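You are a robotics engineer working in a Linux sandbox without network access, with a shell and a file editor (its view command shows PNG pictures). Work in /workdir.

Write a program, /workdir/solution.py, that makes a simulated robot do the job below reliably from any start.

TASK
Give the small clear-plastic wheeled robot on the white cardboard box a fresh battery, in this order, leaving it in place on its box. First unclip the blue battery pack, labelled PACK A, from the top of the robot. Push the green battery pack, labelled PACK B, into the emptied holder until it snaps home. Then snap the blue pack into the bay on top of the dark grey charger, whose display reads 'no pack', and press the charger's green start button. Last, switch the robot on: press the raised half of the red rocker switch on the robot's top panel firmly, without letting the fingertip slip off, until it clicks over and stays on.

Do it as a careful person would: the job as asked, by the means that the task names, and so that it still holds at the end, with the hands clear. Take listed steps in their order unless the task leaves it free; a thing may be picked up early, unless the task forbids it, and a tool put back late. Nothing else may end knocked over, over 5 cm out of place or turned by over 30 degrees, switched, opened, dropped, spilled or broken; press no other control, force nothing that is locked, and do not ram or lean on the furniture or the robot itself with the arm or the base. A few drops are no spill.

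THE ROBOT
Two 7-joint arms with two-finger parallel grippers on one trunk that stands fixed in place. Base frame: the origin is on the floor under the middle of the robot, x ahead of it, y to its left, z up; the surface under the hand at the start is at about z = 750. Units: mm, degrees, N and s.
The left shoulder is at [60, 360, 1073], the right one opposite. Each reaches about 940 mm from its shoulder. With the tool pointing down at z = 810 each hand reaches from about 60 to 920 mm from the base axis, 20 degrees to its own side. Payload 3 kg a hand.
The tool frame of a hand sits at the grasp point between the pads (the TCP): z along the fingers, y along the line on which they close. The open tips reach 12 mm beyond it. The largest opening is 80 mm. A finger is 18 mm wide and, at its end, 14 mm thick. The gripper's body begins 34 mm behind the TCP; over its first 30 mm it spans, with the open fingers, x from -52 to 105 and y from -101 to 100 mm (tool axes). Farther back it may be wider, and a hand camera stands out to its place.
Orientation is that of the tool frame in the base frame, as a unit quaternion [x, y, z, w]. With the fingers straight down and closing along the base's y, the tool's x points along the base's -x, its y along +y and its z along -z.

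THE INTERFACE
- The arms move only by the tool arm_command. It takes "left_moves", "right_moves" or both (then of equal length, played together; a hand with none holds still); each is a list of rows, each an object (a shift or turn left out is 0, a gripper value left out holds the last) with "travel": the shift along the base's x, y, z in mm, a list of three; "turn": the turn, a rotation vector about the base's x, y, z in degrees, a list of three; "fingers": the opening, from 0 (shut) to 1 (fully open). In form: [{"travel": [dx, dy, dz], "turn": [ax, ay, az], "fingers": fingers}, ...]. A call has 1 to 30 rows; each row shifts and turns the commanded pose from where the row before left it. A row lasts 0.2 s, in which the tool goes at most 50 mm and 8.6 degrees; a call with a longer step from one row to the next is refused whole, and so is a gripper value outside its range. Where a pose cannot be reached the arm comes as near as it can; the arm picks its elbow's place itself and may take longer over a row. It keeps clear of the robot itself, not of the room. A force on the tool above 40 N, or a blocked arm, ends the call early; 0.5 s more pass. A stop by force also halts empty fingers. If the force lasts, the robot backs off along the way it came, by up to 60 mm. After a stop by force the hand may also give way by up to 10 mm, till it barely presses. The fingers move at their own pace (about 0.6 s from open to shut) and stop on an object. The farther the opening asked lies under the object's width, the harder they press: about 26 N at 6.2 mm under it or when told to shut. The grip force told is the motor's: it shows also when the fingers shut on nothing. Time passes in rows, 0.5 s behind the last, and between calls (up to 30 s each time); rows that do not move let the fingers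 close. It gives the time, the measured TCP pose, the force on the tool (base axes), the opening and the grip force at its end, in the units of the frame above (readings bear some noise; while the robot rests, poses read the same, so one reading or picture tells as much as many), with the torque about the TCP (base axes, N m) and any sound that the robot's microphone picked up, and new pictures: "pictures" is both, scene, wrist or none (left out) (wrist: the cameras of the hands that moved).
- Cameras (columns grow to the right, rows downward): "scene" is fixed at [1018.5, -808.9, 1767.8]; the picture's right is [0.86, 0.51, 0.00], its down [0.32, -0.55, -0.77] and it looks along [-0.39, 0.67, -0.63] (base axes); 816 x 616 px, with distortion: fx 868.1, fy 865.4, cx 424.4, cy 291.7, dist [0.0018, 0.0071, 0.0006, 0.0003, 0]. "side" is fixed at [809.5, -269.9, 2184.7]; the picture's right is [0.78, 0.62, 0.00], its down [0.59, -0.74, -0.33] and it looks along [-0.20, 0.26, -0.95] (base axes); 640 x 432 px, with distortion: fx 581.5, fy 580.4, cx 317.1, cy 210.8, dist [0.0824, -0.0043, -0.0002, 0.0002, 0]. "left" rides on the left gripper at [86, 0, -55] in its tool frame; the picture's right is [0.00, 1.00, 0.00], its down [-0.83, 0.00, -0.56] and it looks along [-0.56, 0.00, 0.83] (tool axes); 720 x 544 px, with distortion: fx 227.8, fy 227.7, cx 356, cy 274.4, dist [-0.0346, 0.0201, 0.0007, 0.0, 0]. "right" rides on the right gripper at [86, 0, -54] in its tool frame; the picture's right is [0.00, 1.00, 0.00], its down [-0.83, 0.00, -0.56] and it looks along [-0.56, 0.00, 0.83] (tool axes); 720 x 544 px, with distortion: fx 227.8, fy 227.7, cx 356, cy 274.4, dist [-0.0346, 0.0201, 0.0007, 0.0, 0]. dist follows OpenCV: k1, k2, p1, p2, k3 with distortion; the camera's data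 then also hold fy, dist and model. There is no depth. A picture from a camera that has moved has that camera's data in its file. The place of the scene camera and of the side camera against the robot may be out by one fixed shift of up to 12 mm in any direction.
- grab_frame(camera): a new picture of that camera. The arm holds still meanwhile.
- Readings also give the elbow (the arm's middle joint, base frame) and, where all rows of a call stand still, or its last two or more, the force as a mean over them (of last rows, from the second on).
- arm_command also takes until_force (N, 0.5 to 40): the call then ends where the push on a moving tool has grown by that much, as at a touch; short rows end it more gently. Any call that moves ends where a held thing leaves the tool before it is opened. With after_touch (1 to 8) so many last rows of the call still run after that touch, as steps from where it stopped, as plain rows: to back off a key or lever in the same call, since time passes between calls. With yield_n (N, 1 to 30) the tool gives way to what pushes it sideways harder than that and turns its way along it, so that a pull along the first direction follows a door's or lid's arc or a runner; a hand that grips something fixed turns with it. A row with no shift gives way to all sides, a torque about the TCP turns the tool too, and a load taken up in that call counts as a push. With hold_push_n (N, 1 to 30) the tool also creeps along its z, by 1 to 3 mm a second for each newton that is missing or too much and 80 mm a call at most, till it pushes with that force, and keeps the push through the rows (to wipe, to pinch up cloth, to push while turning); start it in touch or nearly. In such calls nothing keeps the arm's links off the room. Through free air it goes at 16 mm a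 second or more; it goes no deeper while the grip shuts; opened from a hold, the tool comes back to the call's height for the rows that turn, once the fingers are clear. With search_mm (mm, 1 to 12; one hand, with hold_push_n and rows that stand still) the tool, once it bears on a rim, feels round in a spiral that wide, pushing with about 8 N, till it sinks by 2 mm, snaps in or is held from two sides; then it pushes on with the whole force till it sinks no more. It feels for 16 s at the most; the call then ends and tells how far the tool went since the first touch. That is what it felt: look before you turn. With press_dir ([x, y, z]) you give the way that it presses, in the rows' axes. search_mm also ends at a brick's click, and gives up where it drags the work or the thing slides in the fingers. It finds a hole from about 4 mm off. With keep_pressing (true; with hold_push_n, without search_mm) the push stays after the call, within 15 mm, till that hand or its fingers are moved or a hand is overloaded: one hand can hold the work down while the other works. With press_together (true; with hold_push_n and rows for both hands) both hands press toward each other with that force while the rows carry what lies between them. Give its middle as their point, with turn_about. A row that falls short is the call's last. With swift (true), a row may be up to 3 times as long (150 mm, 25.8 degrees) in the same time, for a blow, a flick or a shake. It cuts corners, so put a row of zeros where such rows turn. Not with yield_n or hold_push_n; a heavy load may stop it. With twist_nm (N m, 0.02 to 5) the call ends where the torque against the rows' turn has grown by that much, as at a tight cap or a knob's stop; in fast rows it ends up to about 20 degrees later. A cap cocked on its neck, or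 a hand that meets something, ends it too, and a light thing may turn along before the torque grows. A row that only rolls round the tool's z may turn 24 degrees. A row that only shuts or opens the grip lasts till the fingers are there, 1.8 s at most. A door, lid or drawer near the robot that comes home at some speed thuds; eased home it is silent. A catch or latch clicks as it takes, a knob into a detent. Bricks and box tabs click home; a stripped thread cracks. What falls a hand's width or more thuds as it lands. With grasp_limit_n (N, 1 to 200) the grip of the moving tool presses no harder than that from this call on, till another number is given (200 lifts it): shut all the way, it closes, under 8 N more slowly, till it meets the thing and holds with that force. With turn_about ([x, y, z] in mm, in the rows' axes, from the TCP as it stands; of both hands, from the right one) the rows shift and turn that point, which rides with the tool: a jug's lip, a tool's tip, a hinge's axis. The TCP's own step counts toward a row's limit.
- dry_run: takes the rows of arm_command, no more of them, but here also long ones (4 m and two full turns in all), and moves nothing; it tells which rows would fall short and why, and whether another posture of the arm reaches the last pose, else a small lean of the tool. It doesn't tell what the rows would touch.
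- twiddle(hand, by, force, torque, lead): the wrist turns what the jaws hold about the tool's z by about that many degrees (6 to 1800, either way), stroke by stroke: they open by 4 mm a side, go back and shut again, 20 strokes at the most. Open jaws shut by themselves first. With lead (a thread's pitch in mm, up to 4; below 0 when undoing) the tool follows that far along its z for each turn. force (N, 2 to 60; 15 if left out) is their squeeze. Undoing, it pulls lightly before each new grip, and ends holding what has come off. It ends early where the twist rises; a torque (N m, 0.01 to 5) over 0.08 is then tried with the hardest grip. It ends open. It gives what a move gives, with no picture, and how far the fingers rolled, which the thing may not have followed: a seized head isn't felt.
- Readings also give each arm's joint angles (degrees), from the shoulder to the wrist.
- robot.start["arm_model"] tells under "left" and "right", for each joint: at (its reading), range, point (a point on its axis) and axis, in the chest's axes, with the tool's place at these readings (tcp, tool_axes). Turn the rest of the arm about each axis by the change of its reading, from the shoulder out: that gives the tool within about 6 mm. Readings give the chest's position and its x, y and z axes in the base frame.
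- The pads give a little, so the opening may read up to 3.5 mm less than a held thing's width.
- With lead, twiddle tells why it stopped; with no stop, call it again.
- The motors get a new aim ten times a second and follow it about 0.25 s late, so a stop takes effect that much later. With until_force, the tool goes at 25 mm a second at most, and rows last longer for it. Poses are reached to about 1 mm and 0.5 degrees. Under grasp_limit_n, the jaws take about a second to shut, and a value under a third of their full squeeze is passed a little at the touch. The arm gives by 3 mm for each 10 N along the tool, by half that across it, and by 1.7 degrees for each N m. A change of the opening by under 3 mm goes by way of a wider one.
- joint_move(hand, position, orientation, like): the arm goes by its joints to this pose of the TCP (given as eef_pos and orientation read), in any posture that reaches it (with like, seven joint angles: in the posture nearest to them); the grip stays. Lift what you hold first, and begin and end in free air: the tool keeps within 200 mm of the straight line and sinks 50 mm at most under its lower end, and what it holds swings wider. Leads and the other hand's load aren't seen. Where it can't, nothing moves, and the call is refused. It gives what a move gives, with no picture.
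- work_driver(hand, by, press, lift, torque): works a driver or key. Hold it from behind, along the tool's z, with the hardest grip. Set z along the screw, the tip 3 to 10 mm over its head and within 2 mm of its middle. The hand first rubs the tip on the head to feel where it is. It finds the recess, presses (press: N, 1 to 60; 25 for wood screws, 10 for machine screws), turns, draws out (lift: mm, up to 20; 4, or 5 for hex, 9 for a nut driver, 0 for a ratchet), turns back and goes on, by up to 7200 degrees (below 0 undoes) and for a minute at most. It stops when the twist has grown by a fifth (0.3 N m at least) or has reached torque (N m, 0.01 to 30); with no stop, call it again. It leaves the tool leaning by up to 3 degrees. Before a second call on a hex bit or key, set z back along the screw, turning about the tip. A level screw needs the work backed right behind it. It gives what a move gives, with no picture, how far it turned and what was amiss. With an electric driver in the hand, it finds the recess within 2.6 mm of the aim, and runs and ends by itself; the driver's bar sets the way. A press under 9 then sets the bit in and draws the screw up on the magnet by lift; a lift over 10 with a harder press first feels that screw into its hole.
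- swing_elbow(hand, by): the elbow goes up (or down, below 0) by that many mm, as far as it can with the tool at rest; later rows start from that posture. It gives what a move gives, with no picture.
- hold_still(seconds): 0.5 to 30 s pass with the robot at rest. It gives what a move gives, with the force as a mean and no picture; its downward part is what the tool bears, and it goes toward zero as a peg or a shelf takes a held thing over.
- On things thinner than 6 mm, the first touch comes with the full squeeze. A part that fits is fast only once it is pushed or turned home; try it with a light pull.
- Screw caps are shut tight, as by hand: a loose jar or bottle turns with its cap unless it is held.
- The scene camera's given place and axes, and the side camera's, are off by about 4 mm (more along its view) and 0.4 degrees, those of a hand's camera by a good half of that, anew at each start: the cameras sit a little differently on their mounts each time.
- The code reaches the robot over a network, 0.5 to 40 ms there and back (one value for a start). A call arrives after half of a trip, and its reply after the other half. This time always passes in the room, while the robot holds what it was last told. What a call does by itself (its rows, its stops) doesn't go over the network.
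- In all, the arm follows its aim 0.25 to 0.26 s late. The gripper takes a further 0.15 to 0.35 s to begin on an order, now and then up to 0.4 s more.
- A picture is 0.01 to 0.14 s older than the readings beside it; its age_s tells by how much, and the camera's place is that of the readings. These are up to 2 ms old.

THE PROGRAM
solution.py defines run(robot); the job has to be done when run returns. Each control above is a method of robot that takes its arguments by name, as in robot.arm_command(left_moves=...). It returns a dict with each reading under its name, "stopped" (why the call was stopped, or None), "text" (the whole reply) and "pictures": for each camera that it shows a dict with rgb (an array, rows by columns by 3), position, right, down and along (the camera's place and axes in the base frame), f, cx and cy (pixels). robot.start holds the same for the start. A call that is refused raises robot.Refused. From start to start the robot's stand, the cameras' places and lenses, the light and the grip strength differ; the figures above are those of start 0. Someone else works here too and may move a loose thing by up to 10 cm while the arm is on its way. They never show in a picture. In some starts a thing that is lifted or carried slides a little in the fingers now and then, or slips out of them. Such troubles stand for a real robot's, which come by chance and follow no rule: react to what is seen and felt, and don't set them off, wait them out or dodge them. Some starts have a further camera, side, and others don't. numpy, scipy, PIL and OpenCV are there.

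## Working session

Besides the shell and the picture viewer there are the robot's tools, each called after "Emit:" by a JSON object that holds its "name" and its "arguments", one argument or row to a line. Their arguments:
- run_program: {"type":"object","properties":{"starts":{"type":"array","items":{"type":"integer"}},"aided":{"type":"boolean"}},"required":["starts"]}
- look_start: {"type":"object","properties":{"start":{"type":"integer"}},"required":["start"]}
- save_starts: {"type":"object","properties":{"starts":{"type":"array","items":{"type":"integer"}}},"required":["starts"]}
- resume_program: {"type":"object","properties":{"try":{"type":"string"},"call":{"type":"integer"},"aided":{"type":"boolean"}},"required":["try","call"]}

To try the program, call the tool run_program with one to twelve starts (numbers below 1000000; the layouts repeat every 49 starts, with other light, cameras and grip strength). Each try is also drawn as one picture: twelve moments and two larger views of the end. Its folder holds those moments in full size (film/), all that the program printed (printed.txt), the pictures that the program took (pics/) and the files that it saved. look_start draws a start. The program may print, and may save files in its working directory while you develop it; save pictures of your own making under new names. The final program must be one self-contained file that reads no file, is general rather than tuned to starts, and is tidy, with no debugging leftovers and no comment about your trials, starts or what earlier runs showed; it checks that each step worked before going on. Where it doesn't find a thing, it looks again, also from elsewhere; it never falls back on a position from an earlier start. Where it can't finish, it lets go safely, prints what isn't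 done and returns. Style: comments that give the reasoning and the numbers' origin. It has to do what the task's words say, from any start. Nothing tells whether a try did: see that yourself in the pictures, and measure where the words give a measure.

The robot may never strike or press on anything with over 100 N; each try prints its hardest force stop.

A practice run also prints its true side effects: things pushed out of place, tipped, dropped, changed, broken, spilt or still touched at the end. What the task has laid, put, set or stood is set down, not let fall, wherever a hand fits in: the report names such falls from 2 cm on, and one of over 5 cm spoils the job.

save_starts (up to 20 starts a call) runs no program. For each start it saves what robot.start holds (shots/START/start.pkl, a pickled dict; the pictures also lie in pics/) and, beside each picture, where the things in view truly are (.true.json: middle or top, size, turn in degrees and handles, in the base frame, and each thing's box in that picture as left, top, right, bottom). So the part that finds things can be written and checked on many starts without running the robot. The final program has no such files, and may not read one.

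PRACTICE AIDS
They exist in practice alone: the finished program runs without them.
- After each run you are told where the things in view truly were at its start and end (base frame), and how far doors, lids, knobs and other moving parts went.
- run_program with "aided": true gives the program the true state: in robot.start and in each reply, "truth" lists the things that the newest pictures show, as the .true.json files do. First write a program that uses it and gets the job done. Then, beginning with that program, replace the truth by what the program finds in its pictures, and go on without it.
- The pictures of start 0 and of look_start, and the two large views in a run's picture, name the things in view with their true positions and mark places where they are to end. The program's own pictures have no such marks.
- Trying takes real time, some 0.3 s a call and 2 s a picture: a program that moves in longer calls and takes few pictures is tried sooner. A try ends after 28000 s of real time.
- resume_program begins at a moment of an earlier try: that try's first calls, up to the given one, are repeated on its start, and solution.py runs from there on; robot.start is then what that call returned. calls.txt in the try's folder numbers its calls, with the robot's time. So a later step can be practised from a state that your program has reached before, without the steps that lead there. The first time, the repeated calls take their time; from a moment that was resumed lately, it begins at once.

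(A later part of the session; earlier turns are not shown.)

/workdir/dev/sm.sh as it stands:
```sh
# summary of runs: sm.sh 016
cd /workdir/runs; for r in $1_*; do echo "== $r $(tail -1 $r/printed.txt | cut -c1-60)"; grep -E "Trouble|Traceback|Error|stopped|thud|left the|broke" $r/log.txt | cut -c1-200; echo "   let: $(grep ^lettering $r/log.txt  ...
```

Emit:
{"name": "run_program", "arguments": {
  "starts": [110,111,112]
}}

```text
start 110: the program ran to its end; ended at 215 s after 126 calls; force stops 0; side effects: none; picture: runs/016_start110/film.png
truly, at the start (base frame, mm): wheeled chassis middle [881.0, 288.0, 857.0], turned -90.0 degrees; pack charger middle [663.0, -200.0, 774.0], turned -90.0 degrees; charger start button middle [633.0, -239.0, 785.0], slid to -0.0 (shut 0.0, open 2.0); chassis power switch middle [858.0, 316.0, 924.0], turned to -12.0 degrees (shut -12.0, open 12.0); orange ball middle [625.0, 280.0, 785.0], turned -90.0 degrees; roller button middle [854.0, 296.0, 922.0], slid to -0.0 (shut 0.0, open 2.0)
truly, at the end (base frame, mm): wheeled chassis middle [882.0, 287.0, 857.0], turned -90.0 degrees; pack charger middle [662.0, -200.0, 774.0], turned -90.0 degrees; charger start button middle [633.0, -239.0, 785.0], slid to -0.0 (shut 0.0, open 2.0); chassis power switch middle [859.0, 316.0, 924.0], turned to 12.0 degrees (shut -12.0, open 12.0); blue spare wheel middle [610.0, 415.0, 758.0], turned -90.0 degrees; board on its block middle [610.0, -390.0, 757.0], turned -90.0 degrees; orange ball middle [625.0, 280.0, 785.0], turned -90.0 degrees; motor lead middle [591.0, -293.0, 751.0], turned -65.0 degrees; white spare wheel middle [635.0, 490.0, 758.0], turned -90.0 degrees; soldering iron middle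 [702.0, -530.0, 791.0], turned 0.0 degrees; parts dish middle [625.0, 280.0, 767.0], turned -90.0 degrees; pack charger plug middle [790.0, -360.0, 835.0], turned -90.0 degrees; soldering switch middle [630.0, -698.0, 829.0], turned to -12.0 degrees (shut -12.0, open 12.0)
truly, parts that move: charger start button slides from 0 (shut) to 2 (open) mm: -0 at the start, -0 to 2 on the way, -0 at the end; chassis power switch turns from -12 (shut) to 12 (open) degrees: -12 at the start, -12 to 12 on the way, 12 at the end; roller button slides from 0 (shut) to 2 (open) mm: -0 at the start, -0 to -0 on the way, -0 at the end; soldering switch turns from -12 (shut) to 12 (open) degrees: -12 at the start, -12 to -12 on the way, -12 at the end; speed dial turns from 0 (shut) to 270 (open) degrees: 0 at the start, 0 to 0 on the way, 0 at the end; kick button slides from 0 (shut) to 2 (open) mm: -0 at the start, -0 to -0 on the way, -0 at the end; zero button slides from 0 (shut) to 2 (open) mm: -0 at the start, -0 to -0 on the way, -0 at the end; dribbler roller turns from 0 (shut) to 360 (open) degrees: -0 at the start, -0 to -0 on the way, 0 at the end
Trouble: the charger's display does not show charging.
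Done: pack B is in the robot, pack A is charging and the robot is on.

start 111: the program ran to its end; ended at 211 s after 123 calls; force stops 0; side effects: none; picture: runs/016_start111/film.png
truly, at the start (base frame, mm): wheeled chassis middle [831.0, 338.0, 857.0], turned -90.0 degrees; pack charger middle [612.0, -150.0, 774.0], turned -90.0 degrees; charger start button middle [583.0, -189.0, 785.0], slid to -0.0 (shut 0.0, open 2.0); chassis power switch middle [808.0, 366.0, 924.0], turned to -12.0 degrees (shut -12.0, open 12.0)
truly, at the end (base frame, mm): wheeled chassis middle [832.0, 338.0, 857.0], turned -90.0 degrees; pack charger middle [612.0, -151.0, 774.0], turned -90.0 degrees; charger start button middle [583.0, -190.0, 785.0], slid to -0.0 (shut 0.0, open 2.0); chassis power switch middle [809.0, 366.0, 924.0], turned to 12.0 degrees (shut -12.0, open 12.0); orange ball middle [575.0, 330.0, 785.0], turned -90.0 degrees; soldering iron middle [651.0, -480.0, 791.0], turned 0.0 degrees; blue spare wheel middle [560.0, 465.0, 758.0], turned -90.0 degrees; board on its block middle [560.0, -340.0, 757.0], turned -90.0 degrees; parts dish middle [575.0, 330.0, 767.0], turned -90.0 degrees; soldering switch middle [580.0, -648.0, 829.0], turned to -12.0 degrees (shut -12.0, open 12.0); white spare wheel middle [585.0, 540.0, 758.0], turned -90.0 degrees; roller button middle [805.0, 346.0, 922.0], slid to -0.0 (shut 0.0, open 2.0); pack charger plug middle [740.0, -310.0, 835.0], turned -90.0 degrees; motor lead middle [541.0, -243.0, 751.0], turned -65.0 degrees; wheel brush middle [570.0, 225.0, 767.0], turned -10.0 degrees; kick button middle [805.0, 326.0, 922.0], slid to -0.0 (shut 0.0, open 2.0)
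truly, parts that move: charger start button slides from 0 (shut) to 2 (open) mm: -0 at the start, -0 to 2 on the way, -0 at the end; chassis power switch turns from -12 (shut) to 12 (open) degrees: -12 at the start, -12 to 12 on the way, 12 at the end; soldering switch turns from -12 (shut) to 12 (open) degrees: -12 at the start, -12 to -12 on the way, -12 at the end; heat dial turns from 0 (shut) to 270 (open) degrees: 135 at the start, 135 to 135 on the way, 135 at the end; speed dial turns from 0 (shut) to 270 (open) degrees: 0 at the start, 0 to 0 on the way, 0 at the end; kick button slides from 0 (shut) to 2 (open) mm: -0 at the start, -0 to -0 on the way, -0 at the end; roller button slides from 0 (shut) to 2 (open) mm: -0 at the start, -0 to -0 on the way, -0 at the end; zero button slides from 0 (shut) to 2 (open) mm: -0 at the start, -0 to -0 on the way, -0 at the end
Trouble: the charger's display does not show charging.
Done: pack B is in the robot, pack A is charging and the robot is on.

start 112: the program ran to its end; ended at 127 s after 73 calls; force stops 6, the hardest at 56 N; side effects: none; picture: runs/016_start112/film.png
truly, at the start (base frame, mm): wheeled chassis middle [831.0, 288.0, 857.0], turned -90.0 degrees; pack charger middle [612.0, -200.0, 774.0], turned -90.0 degrees; charger start button middle [583.0, -239.0, 785.0], slid to -0.0 (shut 0.0, open 2.0); chassis power switch middle [808.0, 316.0, 924.0], turned to -12.0 degrees (shut -12.0, open 12.0); speed dial middle [807.0, 250.0, 928.0], turned to 0.0 degrees (shut 0.0, open 270.0); kick button middle [804.0, 276.0, 922.0], slid to -0.0 (shut 0.0, open 2.0); roller button middle [804.0, 296.0, 922.0], slid to -0.0 (shut 0.0, open 2.0); zero button middle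 [836.0, 312.0, 922.0], slid to -0.0 (shut 0.0, open 2.0); battery pack middle [874.0, 282.0, 930.0], turned -90.0 degrees; orange ball middle [575.0, 280.0, 785.0], turned -90.0 degrees; wooden gear middle [758.0, 331.0, 837.0], turned to 0.0 degrees (shut 0.0, open 360.0); pack charger plug middle [740.0, -360.0, 835.0], turned -90.0 degrees; dribbler roller middle [760.0, 279.0, 828.0], turned to -0.0 degrees (shut 0.0, open 360.0); motor lead middle [541.0, -293.0, 751.0], turned -65.0 degrees; spare battery pack middle [575.0, -65.0, 763.0], turned -66.0 degrees
truly, at the end (base frame, mm): wheeled chassis middle [836.0, 287.0, 857.0], turned -90.0 degrees; pack charger middle [612.0, -200.0, 774.0], turned -90.0 degrees; charger start button middle [583.0, -239.0, 785.0], slid to -0.0 (shut 0.0, open 2.0); chassis power switch middle [814.0, 316.0, 924.0], turned to -12.0 degrees (shut -12.0, open 12.0); blue spare wheel middle [560.0, 415.0, 758.0], turned -90.0 degrees; board on its block middle [560.0, -390.0, 757.0], turned -90.0 degrees; orange ball middle [575.0, 280.0, 785.0], turned -90.0 degrees; soldering iron middle [651.0, -530.0, 791.0], turned 0.0 degrees; white spare wheel middle [585.0, 490.0, 758.0], turned -90.0 degrees; motor lead middle [541.0, -293.0, 751.0], turned -65.0 degrees; parts dish middle [575.0, 280.0, 767.0], turned -90.0 degrees; pack charger plug middle [740.0, -360.0, 835.0], turned -90.0 degrees; roller button middle [809.0, 296.0, 922.0], slid to -0.0 (shut 0.0, open 2.0); soldering switch middle [580.0, -698.0, 829.0], turned to -12.0 degrees (shut -12.0, open 12.0); pack charger cord middle [678.0, -405.0, 756.0]; wooden gear middle [763.0, 331.0, 838.0], turned to 0.0 degrees (shut 0.0, open 360.0)
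truly, parts that move: charger start button slides from 0 (shut) to 2 (open) mm: -0 at the start, -0 to -0 on the way, -0 at the end; chassis power switch turns from -12 (shut) to 12 (open) degrees: -12 at the start, -12 to -12 on the way, -12 at the end; speed dial turns from 0 (shut) to 270 (open) degrees: 0 at the start, 0 to 0 on the way, 0 at the end; kick button slides from 0 (shut) to 2 (open) mm: -0 at the start, -0 to -0 on the way, -0 at the end; roller button slides from 0 (shut) to 2 (open) mm: -0 at the start, -0 to -0 on the way, -0 at the end; zero button slides from 0 (shut) to 2 (open) mm: -0 at the start, -0 to -0 on the way, -0 at the end; wooden gear turns from 0 (shut) to 360 (open) degrees: 0 at the start, 0 to 0 on the way, 0 at the end; dribbler roller turns from 0 (shut) to 360 (open) degrees: -0 at the start, -0 to -0 on the way, -0 at the end
Trouble: stopped in row 10 (left hand): the force on the tool passed its limit at 56 N (the readings are from after the stop); the commanded pose is now the measured one.
Trouble: stopped in row 9 (left hand): the force on the tool passed its limit at 44 N (the readings are from after the stop); the commanded pose is now the measured one.
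Trouble: stopped in row 8 (left hand): the force on the tool passed its limit at 45 N (the readings are from after the stop); the commanded pose is now the measured one.
Trouble: stopped in row 8 (left hand): the force on the tool passed its limit at 44 N (the readings are from after the stop); the commanded pose is now the measured one.
Trouble: stopped in row 8 (left hand): the force on the tool passed its limit at 45 N (the readings are from after the stop); the commanded pose is now the measured one.
Trouble: stopped in row 8 (left hand): the force on the tool passed its limit at 44 N (the readings are from after the stop); the commanded pose is now the measured one.
Not done: snapping pack B into the robot; snapping pack A into the charger; starting the charger; switching the robot on; taking the hands clear.
```

```bash
cd /workdir; ls; ls dev runs; sh dev/sm.sh 016
```

```text
dev
pics
runs
shots
solution.py
start0
dev:
ba.py
base.py
cal.py
dbg.py
mk.sh
mkx.sh
p0.py
p1_geom.py
p2_models.py
p3_vision.py
p4_arm.py
p5_job.py
p9_debug.py
rp.py
seeing.py
sm.sh
sol.py
t1.py
t10.py
t11.py
t2.py
t3.py
t4.py
t5.py
t6.py
t7.py
t8.py
t9.py
vis.py
x1.py

runs:
003_start0
004_start1
005_start1
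006_start1
007_start1
008_start10
008_start2
008_start5
008_start8
009_start100
009_start101
010_start101
011_start101
012_start101
013_start101
014_start102
014_start103
014_start104
014_start105
014_start106
014_start107
014_start108
014_start109
015_start101
016_start110
016_start111
016_start112
== 016_start110 Done: pack B is in the robot, pack A is charging and the rob
Trouble: the charger's display does not show charging.
   let: 16.25 16.25 16.25 13.25 7.75  clicks: 4 takes: 3 surveys: 3 appr: 14 in1: 2 seated: [snap][0.5,0.0,-0.3] [snap][0.8,0.3,0.5]  maxheld: 1.2 0.87
== 016_start111 Done: pack B is in the robot, pack A is charging and the rob
Trouble: the charger's display does not show charging.
   let: 16.00 16.00 16.00 13.25 7.50  clicks: 4 takes: 3 surveys: 3 appr: 14 in1: 2 seated: [snap][0.9,0.7,-0.3] [snap][0.4,-0.2,0.5]  maxheld: 2.0 0.86
== 016_start112 Not done: snapping pack B into the robot; snapping pack A in
  #62 t112.6 ['stopped in row 10 (left hand): the force on the tool passed its limit at 56 N (the readings are from after the stop); the commanded pose is now the measured one']
Trouble: stopped in row 10 (left hand): the force on the tool passed its limit at 56 N (the readings are from after the stop); the commanded pose is now the measured one.
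  #64 t115.0 ['stopped in row 9 (left hand): the force on the tool passed its limit at 44 N (the readings are from after the stop); the commanded pose is now the measured one']
Trouble: stopped in row 9 (left hand): the force on the tool passed its limit at 44 N (the readings are from after the stop); the commanded pose is now the measured one.
  #66 t117.2 ['stopped in row 8 (left hand): the force on the tool passed its limit at 45 N (the readings are from after the stop); the commanded pose is now the measured one']
Trouble: stopped in row 8 (left hand): the force on the tool passed its limit at 45 N (the readings are from after the stop); the commanded pose is now the measured one.
  #68 t119.4 ['stopped in row 8 (left hand): the force on the tool passed its limit at 44 N (the readings are from after the stop); the commanded pose is now the measured one']
Trouble: stopped in row 8 (left hand): the force on the tool passed its limit at 44 N (the readings are from after the stop); the commanded pose is now the measured one.
  #70 t121.5 ['stopped in row 8 (left hand): the force on the tool passed its limit at 45 N (the readings are from after the stop); the commanded pose is now the measured one']
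Trouble: stopped in row 8 (left hand): the force on the tool passed its limit at 45 N (the readings are from after the stop); the commanded pose is now the measured one.
  #72 t123.7 ['stopped in row 8 (left hand): the force on the tool passed its limit at 44 N (the readings are from after the stop); the commanded pose is now the measured one']
Trouble: stopped in row 8 (left hand): the force on the tool passed its limit at 44 N (the readings are from after the stop); the commanded pose is now the measured one.
   let:  clicks: 0 takes: 2 surveys: 3 appr: 5 in1: 1 seated:  maxheld: 2.4 0.80
```

```bash
cd /workdir; cat dev/p1_geom.py dev/p2_models.py
```

```text
import itertools
import re

import cv2
import numpy as np
from scipy.spatial.transform import Rotation

X, Y, Z = np.eye(3)
TABLE_Z = 750.0  # "about" in the task; it only seeds the searches, the close looks measure heights


# ------------------------------------------------------------------------------------ geometry

def turn(axis, degrees):
    return Rotation.from_rotvec(np.asarray(axis, float) * degrees, degrees=True).as_matrix()


def turn_between(start, end):
    """The rotation vector (degrees, base axes) that takes one set of axes to the other."""
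    return Rotation.from_matrix(end @ start.T).as_rotvec(degrees=True)


def unit(vectors):
    return vectors / (np.linalg.norm(vectors, axis=-1, keepdims=True) + 1e-9)


def corners(*spans):
    return np.array(list(itertools.product(*spans)), float)


class Pose:
    """A frame: its origin and its axes (as columns). Calling it maps points out of the frame."""

    def __init__(self, at=(0, 0, 0), axes=np.eye(3)):
        self.at = np.array(at, float)
        self.axes = np.array(axes, float)

    def __call__(self, points):
        return np.asarray(points, float) @ self.axes.T + self.at

    def __mul__(self, other):
        return Pose(self(other.at), self.axes @ other.axes)

    def inverse(self):
        return Pose(-self.at @ self.axes, self.axes.T)

    def shifted(self, by):
        return Pose(self.at + by, self.axes)

    @property
    def heading(self):
        """How far the frame's y axis is turned about the vertical, in degrees."""
        return np.degrees(np.arctan2(-self.axes[0, 1], self.axes[1, 1]))

    @property
    def tilt(self):
        """The angle between the frame's z axis and the vertical, in degrees."""
        return np.degrees(np.arccos(np.clip(self.axes[2, 2], -1, 1)))


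# ---------------------------------------------------------------------- what the things look like
# Each thing is a rounded box, flat coloured patches, or both. Sizes (mm) are measured in rectified
# close-ups; colours are RGB relative to the white table top. In every frame z is up, the print
# reads along -y, and so the contacts of packs and holders lie toward -y.

def rect(x0, x1, y0, y1, z):
    return np.array([(x0, y0, z), (x1, y0, z), (x1, y1, z), (x0, y1, z)], float)


def disc(x, y, radius, z):
    angles = np.radians(np.arange(0, 360, 30))
    return np.c_[x + radius * np.cos(angles), y + radius * np.sin(angles), np.full(12, z)]


class Model:
    """body is (middle, half sizes, edge radius, colour); patches are (outline, colour, sharp).

    Patches are listed from the lowest up. Only those with a sharp outline are used to measure.
    """

    def __init__(self, name, patches, body=None):
        self.name, self.patches, self.body = name, patches, body
        rows = []
        for number, (outline, colour, sharp) in enumerate(patches):
            if not sharp:
                continue
            for start, end in zip(outline, np.roll(outline, -1, axis=0)):
                along = unit(end - start)
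                out = np.cross(along, Z)
                for point in self.spread(start, end):
                    covered = self.paint_at(point - out)[0] != number
                    beside, other = self.paint_at(point + 1.5 * out)
                    contrast = np.subtract(other, colour)
                    # The rim of a body is taken from its silhouette instead.
                    on_rim = body is not None and beside == -2
                    if not covered and not on_rim and np.linalg.norm(contrast) > 0.15:
                        rows.append((point, along, out, contrast))
        self.patch_edges = rows

    @staticmethod
    def spread(start, end):
        """Points about 3 mm apart along an edge, clear of its corners."""
        count = max(1, round(np.linalg.norm(end - start) / 3))
        return start + np.outer((np.arange(count) + 0.5) / count, end - start)

    def paint_at(self, point):
        """The layer (patch number, -1 body, -2 surroundings) and colour seen from above."""
        for number, (outline, colour, _) in reversed(list(enumerate(self.patches))):
            if cv2.pointPolygonTest(np.float32(outline[:, :2]), tuple(point[:2]), False) >= 0:
                return number, colour
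        if self.body and np.all(np.abs(point - self.body[0])[:2] <= self.body[1][:2]):
            return -1, self.body[3]
        return -2, WHITE

    def rim_step(self, point):
        """A vivid rim is told by its hue, which fades against white and black alike."""
        colour = self.paint_at(0.9 * point)[1] if point[2] > self.body[0][2] else self.body[3]
        hue = np.subtract(colour, np.mean(colour))
        return -hue if np.linalg.norm(hue) > 0.2 else np.subtract(WHITE, colour)

    def box(self, margin=0.0):
        middle, half = self.body[:2]
        return middle + corners(*[(-size - margin, size + margin) for size in half])

    def edges(self, eye):
        """Points, directions, outward directions and colour steps of the edges seen from eye."""
        rows = list(self.patch_edges) if eye[2] > 0.25 * np.linalg.norm(eye) else []
        if self.body:
            middle, half, radius, colour = self.body
            core = np.subtract(half, radius)
            for axis, (i, j) in enumerate([(1, 2), (0, 2), (0, 1)]):
                along = np.eye(3)[axis]
                for side_i, side_j in corners((-1, 1), (-1, 1)):
                    offset = np.zeros(3)
                    offset[[i, j]] = side_i * core[i], side_j * core[j]
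                    # The silhouette grazes the rounding at right angles to the line of sight.
                    sight = unit((eye - middle - offset) * (1 - along))
                    for out in np.cross(along, sight), np.cross(sight, along):
                        if out[i] * side_i > 0 and out[j] * side_j > 0:
                            line = middle + offset + radius * out
                            for point in self.spread(line - core[axis] * along, line + core[axis] * along):
                                rows.append((point, along, out, self.rim_step(point)))
        return [np.array(column) for column in zip(*rows)]

    def template(self, rest, pixel):
        """The view from above in the attitude rest: picture, its middle's (x, y), its height."""
        shapes = [(self.box() @ rest.T, self.body[3])] if self.body else []
        if rest[2, 2] > 0.9:
            shapes += [(outline @ rest.T, colour) for outline, colour, _ in self.patches]
        points = np.vstack([shape for shape, _ in shapes])
        middle = (points.min(0) + points.max(0))[:2] / 2
        size = np.ceil((np.ptp(points, axis=0)[:2] + 12) / pixel).astype(int)
        fine = 6  # painted six times finer, so that edges fall between pixels
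        canvas = np.ones((size[1] * fine, size[0] * fine, 3), np.float32)
        for shape, colour in shapes:
            outline = ((shape[:, :2] - middle) / pixel + size / 2) * fine
            cv2.fillConvexPoly(canvas, cv2.convexHull(np.int32(outline)), tuple(map(float, colour)))
        height = shapes[0][0][:, 2].max()
        return cv2.resize(canvas, tuple(size), interpolation=cv2.INTER_AREA), middle, height


WHITE = (1.0, 1.0, 1.0)
BLACK = (0.24, 0.24, 0.24)
GOLD = (1.0, 0.85, 0.45)
PACK_GREEN = (0.27, 0.66, 0.36)
PACK_BLUE = (0.20, 0.42, 0.85)
PACK_HALF = np.array([17.0, 36.0, 13.0])


def pack_model(name, colour):
    """Blur eats into a dark thing on a bright ground, so the body is drawn 0.2 mm under its size."""
    lettering, top = np.add(colour, WHITE) / 2, PACK_HALF[2]
    label = [(rect(-16.5, -6.9, -35.5, 35.5, top), BLACK, True),
             (rect(3.2, 14.2, -16.2, 16.4, top), lettering * 1.1, True),
             (rect(-5.2, 0.0, -21.0, 32.0, top), lettering * 0.9, False)]
    return Model(name, label, (np.zeros(3), PACK_HALF - 0.2, 3.0, colour))


# The frames of the robot and of the charger have their origin on the plate of the holder, in its
# middle. The robot is known by its panel alone, which looks the same whatever is in the holder.
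SEAT = Pose(PACK_HALF[2] * Z)
ROBOT_SCREEN = rect(-46.0, -31.5, -38.0, 12.0, 5.0)
# Where the rocker is pressed: 3 mm off its middle line, so that the shut fingers (28 mm wide)
# keep clear of the roller button beside it.
ROCKER_RAISED_HALF = np.array([-72.5, 37.0, 10.5])
PANEL = [(rect(-86.0, -26.0, -47.9, 47.9, 0.0), (0.13, 0.34, 0.23), True),
         (ROBOT_SCREEN, (0.03, 0.06, 0.03), False),
         (disc(-67.0, -32.0, 9.5, 10.0), BLACK, False),                     # speed dial
         (disc(-38.0, 30.0, 5.9, 7.0), WHITE, True),                        # zero button
         (disc(-70.0, 14.0, 5.9, 7.0), (0.90, 0.72, 0.20), True),           # roller button
         (disc(-70.0, -6.0, 5.9, 7.0), (0.20, 0.40, 0.80), True),           # kick button
         (rect(-75.4, -56.2, 28.5, 39.5, 8.3), (0.75, 0.20, 0.20), True)]   # rocker

CHARGER_SCREEN = rect(-65.0, -43.0, -18.0, 48.0, -2.0)
START_BUTTON = np.array([-53.0, -39.0, 4.0])
CHARGER_BODY = (np.array([-23.6, 0.0, -20.0]), np.array([52.5, 60.0, 17.0]), 3.0, (0.26, 0.32, 0.36))
CHARGER_TOP = [(CHARGER_SCREEN, (0.15, 0.40, 0.20), False),
               (disc(*START_BUTTON[:2], 8.0, START_BUTTON[2]), (0.26, 0.68, 0.38), True),
               (rect(-17.9, 17.9, -41.2, 41.2, -1.0), BLACK, False),        # bay
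               (rect(5.0, 11.0, -29.0, -23.0, 0.0), GOLD, True),            # its contacts
               (rect(-11.0, -5.0, -29.0, -23.0, 0.0), GOLD, True)]

PACK_A = pack_model("pack A", PACK_BLUE)
PACK_B = pack_model("pack B", PACK_GREEN)
ROBOT = Model("the robot", PANEL)
CHARGER = Model("the charger", CHARGER_TOP, CHARGER_BODY)
HEIGHT = {ROBOT: 167.0, CHARGER: 37.0}                    # of the holder's plate above the table
MIDDLE = {ROBOT: (-43.0, 0.0, 0.0), CHARGER: (-24.0, 0.0, 0.0)}  # of the top, from the holder


class Fingertips:
    """The outline of the two black pads, fully open, in the tool frame."""

    @staticmethod
    def edges(_eye):
        lines = [((9, 40.0, 9.25), (9, 47.5, 9.25), Z), ((9, 49.25, 7.5), (9, 49.3, -4), Y),
                 ((7, 48.1, -6.1), (-7, 48.1, -6.1), Y), ((-9, 41.5, -5.35), (-9, 47.0, -5.35), -Z)]
        rows = []
        for line, side in itertools.product(lines, (-1, 1)):
            start, end, out = np.array(line) * [1, side, 1]
            rows += [(point, unit(end - start), out, np.full(3, 0.4)) for point in np.linspace(start, end, 6)]
        return [np.array(column) for column in zip(*rows)]
```

```bash
cd /workdir; cat dev/p3_vision.py
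```

```text
# -------------------------------------------------------------------------------------- vision

class View:
    """A picture with its camera, its colours divided by those of the table."""

    def __init__(self, picture, place=None):
        self.place = np.array(picture["position"] if place is None else place, float)
        self.axes = np.array([picture["right"], picture["down"], picture["along"]], float)
        self.focus = np.array([picture["f"], picture.get("fy", picture["f"])])
        self.centre = np.array([picture["cx"], picture["cy"]])
        self.distortion = np.array(picture.get("dist", np.zeros(5)), float)
        rgb = cv2.GaussianBlur(picture["rgb"].astype(np.float32), (0, 0), 0.6)
        # The table fills most of every picture and is the brighter part of it.
        pixels = rgb[::4, ::4].reshape(-1, 3)
        brightness = pixels.sum(1)
        low, high = np.percentile(brightness, [55, 90])
        self.rgb = rgb / np.median(pixels[(brightness >= low) & (brightness <= high)], axis=0)
        self.clear = np.ones(rgb.shape[:2], np.float32)

    def project(self, points):
        local = (np.asarray(points, float) - self.place) @ self.axes.T
        # Clipped well outside the picture, where the lens formula no longer holds.
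        x, y = np.moveaxis(np.clip(local[..., :2] / np.maximum(local[..., 2:], 1e-3), -3, 3), -1, 0)
        k1, k2, p1, p2, k3 = self.distortion
        r2 = x * x + y * y
        gain = np.maximum(1 + r2 * (k1 + r2 * (k2 + r2 * k3)), 0.5)
        bent = [x * gain + 2 * p1 * x * y + p2 * (r2 + 2 * x * x),
                y * gain + 2 * p2 * x * y + p1 * (r2 + 2 * y * y)]
        return self.centre + self.focus * np.stack(bent, -1)

    def hide(self, points):
        """Ignore what lies behind the convex body with these corners."""
        cv2.fillConvexPoly(self.clear, cv2.convexHull(np.int32(self.project(points))), 0.0)

    def sample(self, pixels):
        """The colours at a grid of pixels, and whether each is in the picture and not hidden."""
        pixels = pixels.astype(np.float32)
        return (cv2.remap(self.rgb, pixels, None, cv2.INTER_LINEAR),
                cv2.remap(self.clear, pixels, None, cv2.INTER_LINEAR) > 0.99)

    def rectify(self, pose, half_x, half_y, pixel):
        """The x-y plane of pose as seen from straight above: columns along x, rows along y."""
        xs, ys = (pixel * np.arange(-round(half / pixel), round(half / pixel) + 1) for half in (half_x, half_y))
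        grid = np.stack(np.broadcast_arrays(xs, ys[:, None], 0.0), -1)
        return self.sample(self.project(pose(grid)))


def features(rgb):
    """Brightness and two hues. The hues count double: most of the clutter is grey or black."""
    return cv2.transform(np.minimum(rgb, 1.2), np.array([[1 / 3, 1 / 3, 1 / 3], [-2, 2, 0], [-1, -1, 2]]))


def match(view, model, around, span, pixel, rest=np.eye(3), headings=range(0, 360, 10)):
    """Where the model's origin, at the height of around and within span of it, fits the view.

    Returns (correlation, pose) of the best few places, best first.
    """
    template, middle, height = model.template(rest, pixel)
    template = cv2.GaussianBlur(features(template), (0, 0), 0.7)
    plane = Pose(around + height * Z)
    half = span + np.hypot(*middle) + pixel * max(template.shape[:2]) / 2
    rgb, seen = view.rectify(plane, half, half, pixel)
    rgb[~seen] = WHITE
    flat = features(rgb)
    side = len(flat)
    centre = (side - 1) / 2
    # A correlation ignores contrast, so on the bare table it would follow noise and shadows;
    # a faint chequer pattern, which no template resembles, gives that a floor.
    chequer = 0.1 * (np.indices((side, side)).sum(0) % 2)[..., None].astype(np.float32)
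    found = []
    for heading in headings:
        spin = cv2.getRotationMatrix2D((centre, centre), float(heading), 1)
        turned = cv2.warpAffine(flat, spin, (side, side), borderValue=(1, 0, 0))
        scores = cv2.matchTemplate(turned + chequer, template, cv2.TM_CCOEFF_NORMED)
        for _ in range(3):
            _, score, _, corner = cv2.minMaxLoc(scores)
            cv2.circle(scores, corner, int(30 / pixel), -1, -1)
            offset = (corner + (np.array(template.shape[1::-1]) - 1) / 2 - centre) * pixel - middle
            axes = turn(Z, heading)
            if np.hypot(*offset) <= span:
                found.append((score, Pose(around + axes @ [*offset, 0], axes @ rest)))
    return strongest(found)


def strongest(found, count=4, apart=30):
    """The best of these (score, pose) pairs that are at different places."""
    kept = []
    for score, pose in sorted(found, key=lambda pair: -pair[0]):
        if len(kept) < count and all(np.linalg.norm((pose.at - other.at)[:2]) > apart for _, other in kept):
            kept.append((score, pose))
    return kept


def find_edges(view, model, pose, reach):
    """Search across each edge of the model, up to reach pixels, for its step in colour.

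    Returns the edge points (model frame), the pixels found, the edges' normals in the picture,
    and each step's size as a share of the expected one. Hidden points are left out.
    """
    points, along, out, contrast = model.edges(pose.inverse()(view.place))
    pixels = view.project(pose(points))
    tangent = unit(view.project(pose(points + along)) - pixels)
    normal = tangent[:, ::-1] * [1, -1]
    normal *= np.sign(np.sum(normal * (view.project(pose(points + out)) - pixels), 1))[:, None]
    steps = np.arange(-reach - 1.5, reach + 1.6, 0.25)
    across = pixels[:, None] + steps[:, None] * normal[:, None]
    samples = [view.sample(across + side * tangent[:, None]) for side in (-1.2, 0, 1.2)]
    profile = np.einsum("nsc,nc->ns", np.mean([rgb for rgb, _ in samples], 0), contrast)
    rise = (profile[:, 10:] - profile[:, :-10]) / np.sum(contrast ** 2, 1)[:, None]
    steps = steps[5:-5]
    # The nearer of two like steps wins; a parabola through the peak gives the fraction.
    peak = 1 + np.argmax((rise * np.exp(-0.35 * (steps / reach) ** 2))[:, 1:-1], 1)
    before, top, after = (rise[np.arange(len(peak)), peak + k] for k in (-1, 0, 1))
    fraction = np.clip(0.5 * (before - after) / np.minimum(before - 2 * top + after, -1e-9), -1, 1)
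    found = pixels + (steps[peak] + 0.25 * fraction)[:, None] * normal
    seen = samples[1][1][:, np.abs(np.arange(profile.shape[1]) - profile.shape[1] // 2) <= 8].all(1)
    return points[seen], found[seen], normal[seen], top[seen]


# The ways in which a fit may move a thing: three shifts, then three turns (base axes).
ANY_WAY = np.eye(6)
UPRIGHT = ANY_WAY[[0, 1, 2, 5]]
FLAT = ANY_WAY[[0, 1, 5]]  # from afar, a thing's size says little about its height


def fit(views, model, pose, ways=UPRIGHT, reaches=(8, 6, 4, 3, 2, 2)):
    """Move the model until its edges lie on those in the views (Gauss-Newton, robust weights).

    Returns (quality, pose); quality is the share of visible edge points met within a pixel.
    """
    def moved(amounts):
        change = amounts @ ways
        return Pose(pose.at + change[:3], turn(change[3:], 1) @ pose.axes)

    def misses(amounts):
        trial = moved(amounts)
        return np.concatenate([np.sum((view.project(trial(points)) - found) * normal, 1)
                               for view, (points, found, normal, _) in zip(views, hits)])

    still = np.zeros(len(ways))
    for reach in reaches:
        hits = [find_edges(view, model, pose, reach) for view in views]
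        distinct = np.concatenate([hit[3] for hit in hits]) > 0.12
        if distinct.sum() < 20:
            return 0.0, pose
        miss = misses(still)
        slopes = np.stack([(misses(0.01 * way) - miss) / 0.01 for way in np.eye(len(ways))], 1)
        amounts = still
        for _ in range(8):
            weights = distinct / (1 + ((miss + slopes @ amounts) / (0.3 * reach)) ** 2) ** 2
            normal_matrix = slopes.T @ (weights[:, None] * slopes) + 0.02 * np.eye(len(ways))
            amounts = -np.linalg.solve(normal_matrix, slopes.T @ (weights * miss))
        miss = misses(amounts)
        pose = moved(amounts)
    return float(np.mean(distinct & (np.abs(miss) < 1))), pose


def best_fit(view, model, poses, ways=UPRIGHT):
    return max((fit([view], model, pose, ways) for pose in poses), key=lambda pair: pair[0], default=(0.0, None))


def face_label(view, pose):
    """Of the four ways a pack can lie in one outline, the one that puts its label where it shows."""
    def evidence(trial):
        eye = trial.inverse()(view.place)
        if unit(eye - PACK_HALF * Z)[2] < 0.15:
            return 0.12  # a label that shows has some 0.4 of contrast, a plain face none
        lines = corners((-12.0, 9.0), np.linspace(-14, 14, 9), PACK_HALF[2:]).reshape(2, -1, 3)
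        stripe, lettering = view.sample(view.project(trial(lines)))[0].mean((1, 2))
        return lettering - stripe

    return max((pose * Pose(axes=turn(axis, 180)) for axis in (0 * X, X, Y, Z)), key=evidence)


def half_height(axes):
    """How far a pack in this attitude reaches above and below its middle."""
    return np.abs(axes[2]) @ PACK_HALF


def find_pack(view, pack, supports, pixel, guesses, wanted):
    """A pack's best (quality, pose) on these supports, each a point on a surface and a span round it.

    Label up is tried first. Only a pack that has fallen lies on another face, or aslant.
    """
    def candidates(*rests):
        return [pose for rest in rests for point, span in supports
                for _, pose in match(view, pack, point + half_height(rest) * Z, span, pixel, rest)[:2] if wanted(pose)]

    upright = candidates(np.eye(3))
    upright += [pose * Pose(axes=turn(Z, 180)) for pose in upright] + guesses
    near = pixel < 2
    ways = UPRIGHT if near else FLAT
    found = [best_fit(view, pack, upright, ways)]
    if found[-1][0] < 0.8:
        fallen = [face_label(view, pose) for pose in candidates(turn(Y, 90), turn(Y, 180), turn(X, 90))]
        found.append(best_fit(view, pack, fallen, ways))
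        if found[-1][0] < 0.85 and near:
            found.append(best_fit(view, pack, upright + fallen, ANY_WAY))
    return max(found, key=lambda pair: pair[0])
```

```bash
cd /workdir; cat dev/p4_arm.py
```

```text
# ---------------------------------------------------------------------------------------- arms

class Trouble(Exception):
    """Something has not gone as it should; the step is begun again from a fresh look."""


# The fingers lean outward. That is what lets the left arm reach the robot at the far side of the
# table, and it turns the hand's camera (34 degrees off the fingers) almost straight down.
LEAN = 26.0


def hand_axes(lean=LEAN):
    """Fingers down, closing along y, the camera on the +x side."""
    return turn(Y, -lean) @ turn(X, 180)


class Arm:
    """One arm with its hand and camera. Both arms share the newest reading, in the dict state."""

    def __init__(self, robot, side, state):
        self.robot, self.side, self.state = robot, side, state
        self.pack = None   # what the hand holds,
        self.grip = None   # its pose in the tool frame,
        self.width = None  # its width between the fingers,
        self.grip_seen = False  # and whether the last look has confirmed that pose
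        self.mount = None  # the camera's place from the TCP, in the camera's axes
        self.mount_quality = 0.0
        model = robot.start["arm_model"][side]
        self.shoulder = np.add(model["point"][0], state["chest position"])
        self.wrist_middle = np.mean(model["range"][6])
        self.wrist_sense = -np.sign(np.dot(model["axis"][6], model["tool_axes"][2]))

    def read(self, name):
        return np.array(self.state[f"{self.side}_{name}"], float)

    @property
    def pose(self):
        return Pose(self.read("eef_pos"), Rotation.from_quat(self.read("orientation")).as_matrix())

    def command(self, rows, **options):
        """Plays the rows and returns why they were stopped, or None."""
        for first in range(0, len(rows), 30):
            try:
                reply = self.robot.arm_command(**{f"{self.side}_moves": rows[first:first + 30]}, **options)
            except self.robot.Refused as refusal:
                # The arm may have moved all the same, so the readings are taken afresh.
                reply = dict(self.robot.hold_still(seconds=0.5), stopped=str(refusal))
            self.state.update(reply)
            for line in reply["text"].splitlines():
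                if line.startswith("heard"):
                    self.state["sounds"] += re.findall(r"[a-z]+", line)[1:]
            if reply["stopped"]:
                return reply["stopped"]
        return None

    def line(self, target, step=50.0, spin=25.0):
        """Poses on the straight way to target, turning the way that spares the last joint."""
        start = self.pose
        swing = np.diff([np.degrees(np.arctan2(*(pose.at - self.shoulder)[1::-1])) for pose in (start, target)])[0]
        wrist = self.read("joint angles")[6]
        neutral = swing + self.wrist_sense * (self.wrist_middle - wrist)
        yaw = neutral + (target.heading - start.heading - neutral + 180) % 360 - 180
        rest = turn_between(turn(Z, yaw) @ start.axes, target.axes)
        count = int(max(np.linalg.norm(target.at - start.at) / step, (abs(yaw) + np.linalg.norm(rest)) / spin)) + 1
        return [Pose(start.at + share * (target.at - start.at), turn(rest, share) @ turn(Z, share * yaw) @ start.axes)
                for share in np.linspace(0, 1, count + 1)]

    @staticmethod
    def rows(poses, step=np.inf, spin=np.inf):
        rows = []
        for start, end in zip(poses, poses[1:]):
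            shift, rotation = end.at - start.at, turn_between(start.axes, end.axes)
            count = int(max(np.linalg.norm(shift) / step, np.linalg.norm(rotation) / spin)) + 1
            rows += [{"travel": list(shift / count), "turn": list(rotation / count)}] * count
        return rows

    def reaches(self, target):
        rows = self.rows(self.line(target, step=150.0, spin=60.0))
        return "fall short" not in self.robot.dry_run(**{f"{self.side}_moves": rows})["text"]

    def follow(self, poses, step=40.0):
        """Moves through free air. The rows count from the measured pose, which takes out the sag."""
        stopped = self.command(self.rows(poses, step, spin=8.0))
        self.check_hold()
        if stopped:
            raise Trouble(stopped)
        if np.linalg.norm(self.pose.at - poses[-1].at) > 12:
            raise Trouble(f"the {self.side} hand has fallen short")

    def settle(self, target):
        """Goes to a near pose, correcting until it is met within 0.6 mm and half a degree."""
        for _ in range(4):
            self.follow([self.pose, target], step=15.0)
            pose = self.pose
            if np.linalg.norm(pose.at - target.at) < 0.6 and np.linalg.norm(turn_between(pose.axes, target.axes)) < 0.5:
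                return
        if np.linalg.norm(pose.at - target.at) > 2:
            raise Trouble(f"the {self.side} hand has fallen short")

    def feel(self, shift, force, step=2.0):
        """Moves slowly until the push has grown by force; tells whether it has."""
        end = self.pose.shifted(shift)
        stopped = self.command(self.rows([self.pose, end], step), until_force=force)
        if not stopped and np.linalg.norm(self.pose.at - end.at) > 2:
            # A stop takes the load off by itself; without one the arm stays sprung against the work.
            self.command(self.rows([end, self.pose], 10.0))
        self.check_hold()
        return bool(stopped)

    def rise(self, by, step=15.0):
        self.follow([self.pose, self.pose.shifted(by * Z)], step)

    def open(self):
        self.pack = None
        self.command([{"fingers": 1.0}])

    def shut(self):
        self.command([{"fingers": 0.0}])

    def holds(self):
        """The pads give by up to 3.5 mm, and the reading bears some noise."""
        return self.pack is not None and abs(self.read("grip_width") - self.width) < 5

    def check_hold(self):
        if self.pack and not self.holds():
            raise Trouble(f"{self.pack.name} is not between the fingers")

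    def calibrate(self, picture):
        """The camera sits some mm off its given place. The open fingertips in its picture tell where."""
        view, tool = View(picture), self.pose
        quality, seen = max((fit([view], Fingertips, tool.shifted(guess @ view.axes), ANY_WAY[:3], (6, 4, 2, 2))
                             for guess in corners((-4, 0, 4), (-2, 2), (-4, 4))), key=lambda pair: pair[0])
        if self.mount is None or quality > self.mount_quality:
            self.mount_quality = quality
            self.mount = view.axes @ (view.place - (seen.at if quality > 0.7 else tool.at))

    def look(self):
        """A picture from the hand at rest, with the hand itself hidden."""
        stopped = self.command([{}], pictures="wrist")
        self.check_hold()
        if stopped:
            raise Trouble(stopped)
        picture, tool, half = self.state["pictures"][self.side], self.pose, self.read("grip_width") / 2
        if self.mount is None or (self.mount_quality < 0.95 and half > 39.5):
            self.calibrate(picture)
        view = View(picture)
        view.place = tool.at + self.mount @ view.axes
        for side in (-1, 1):
            view.hide(tool(corners((-10, 10), (side * (half - 0.5), side * (half + 15)), (-7, 10))))  # pad
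            view.hide(tool(corners((-11, 11), (side * (half + 7), side * (half + 35)), (-45, -6))))   # finger
        view.clear[int(view.project(tool([25, 0, -34]))[1]):] = 0                                     # body
        return view
```

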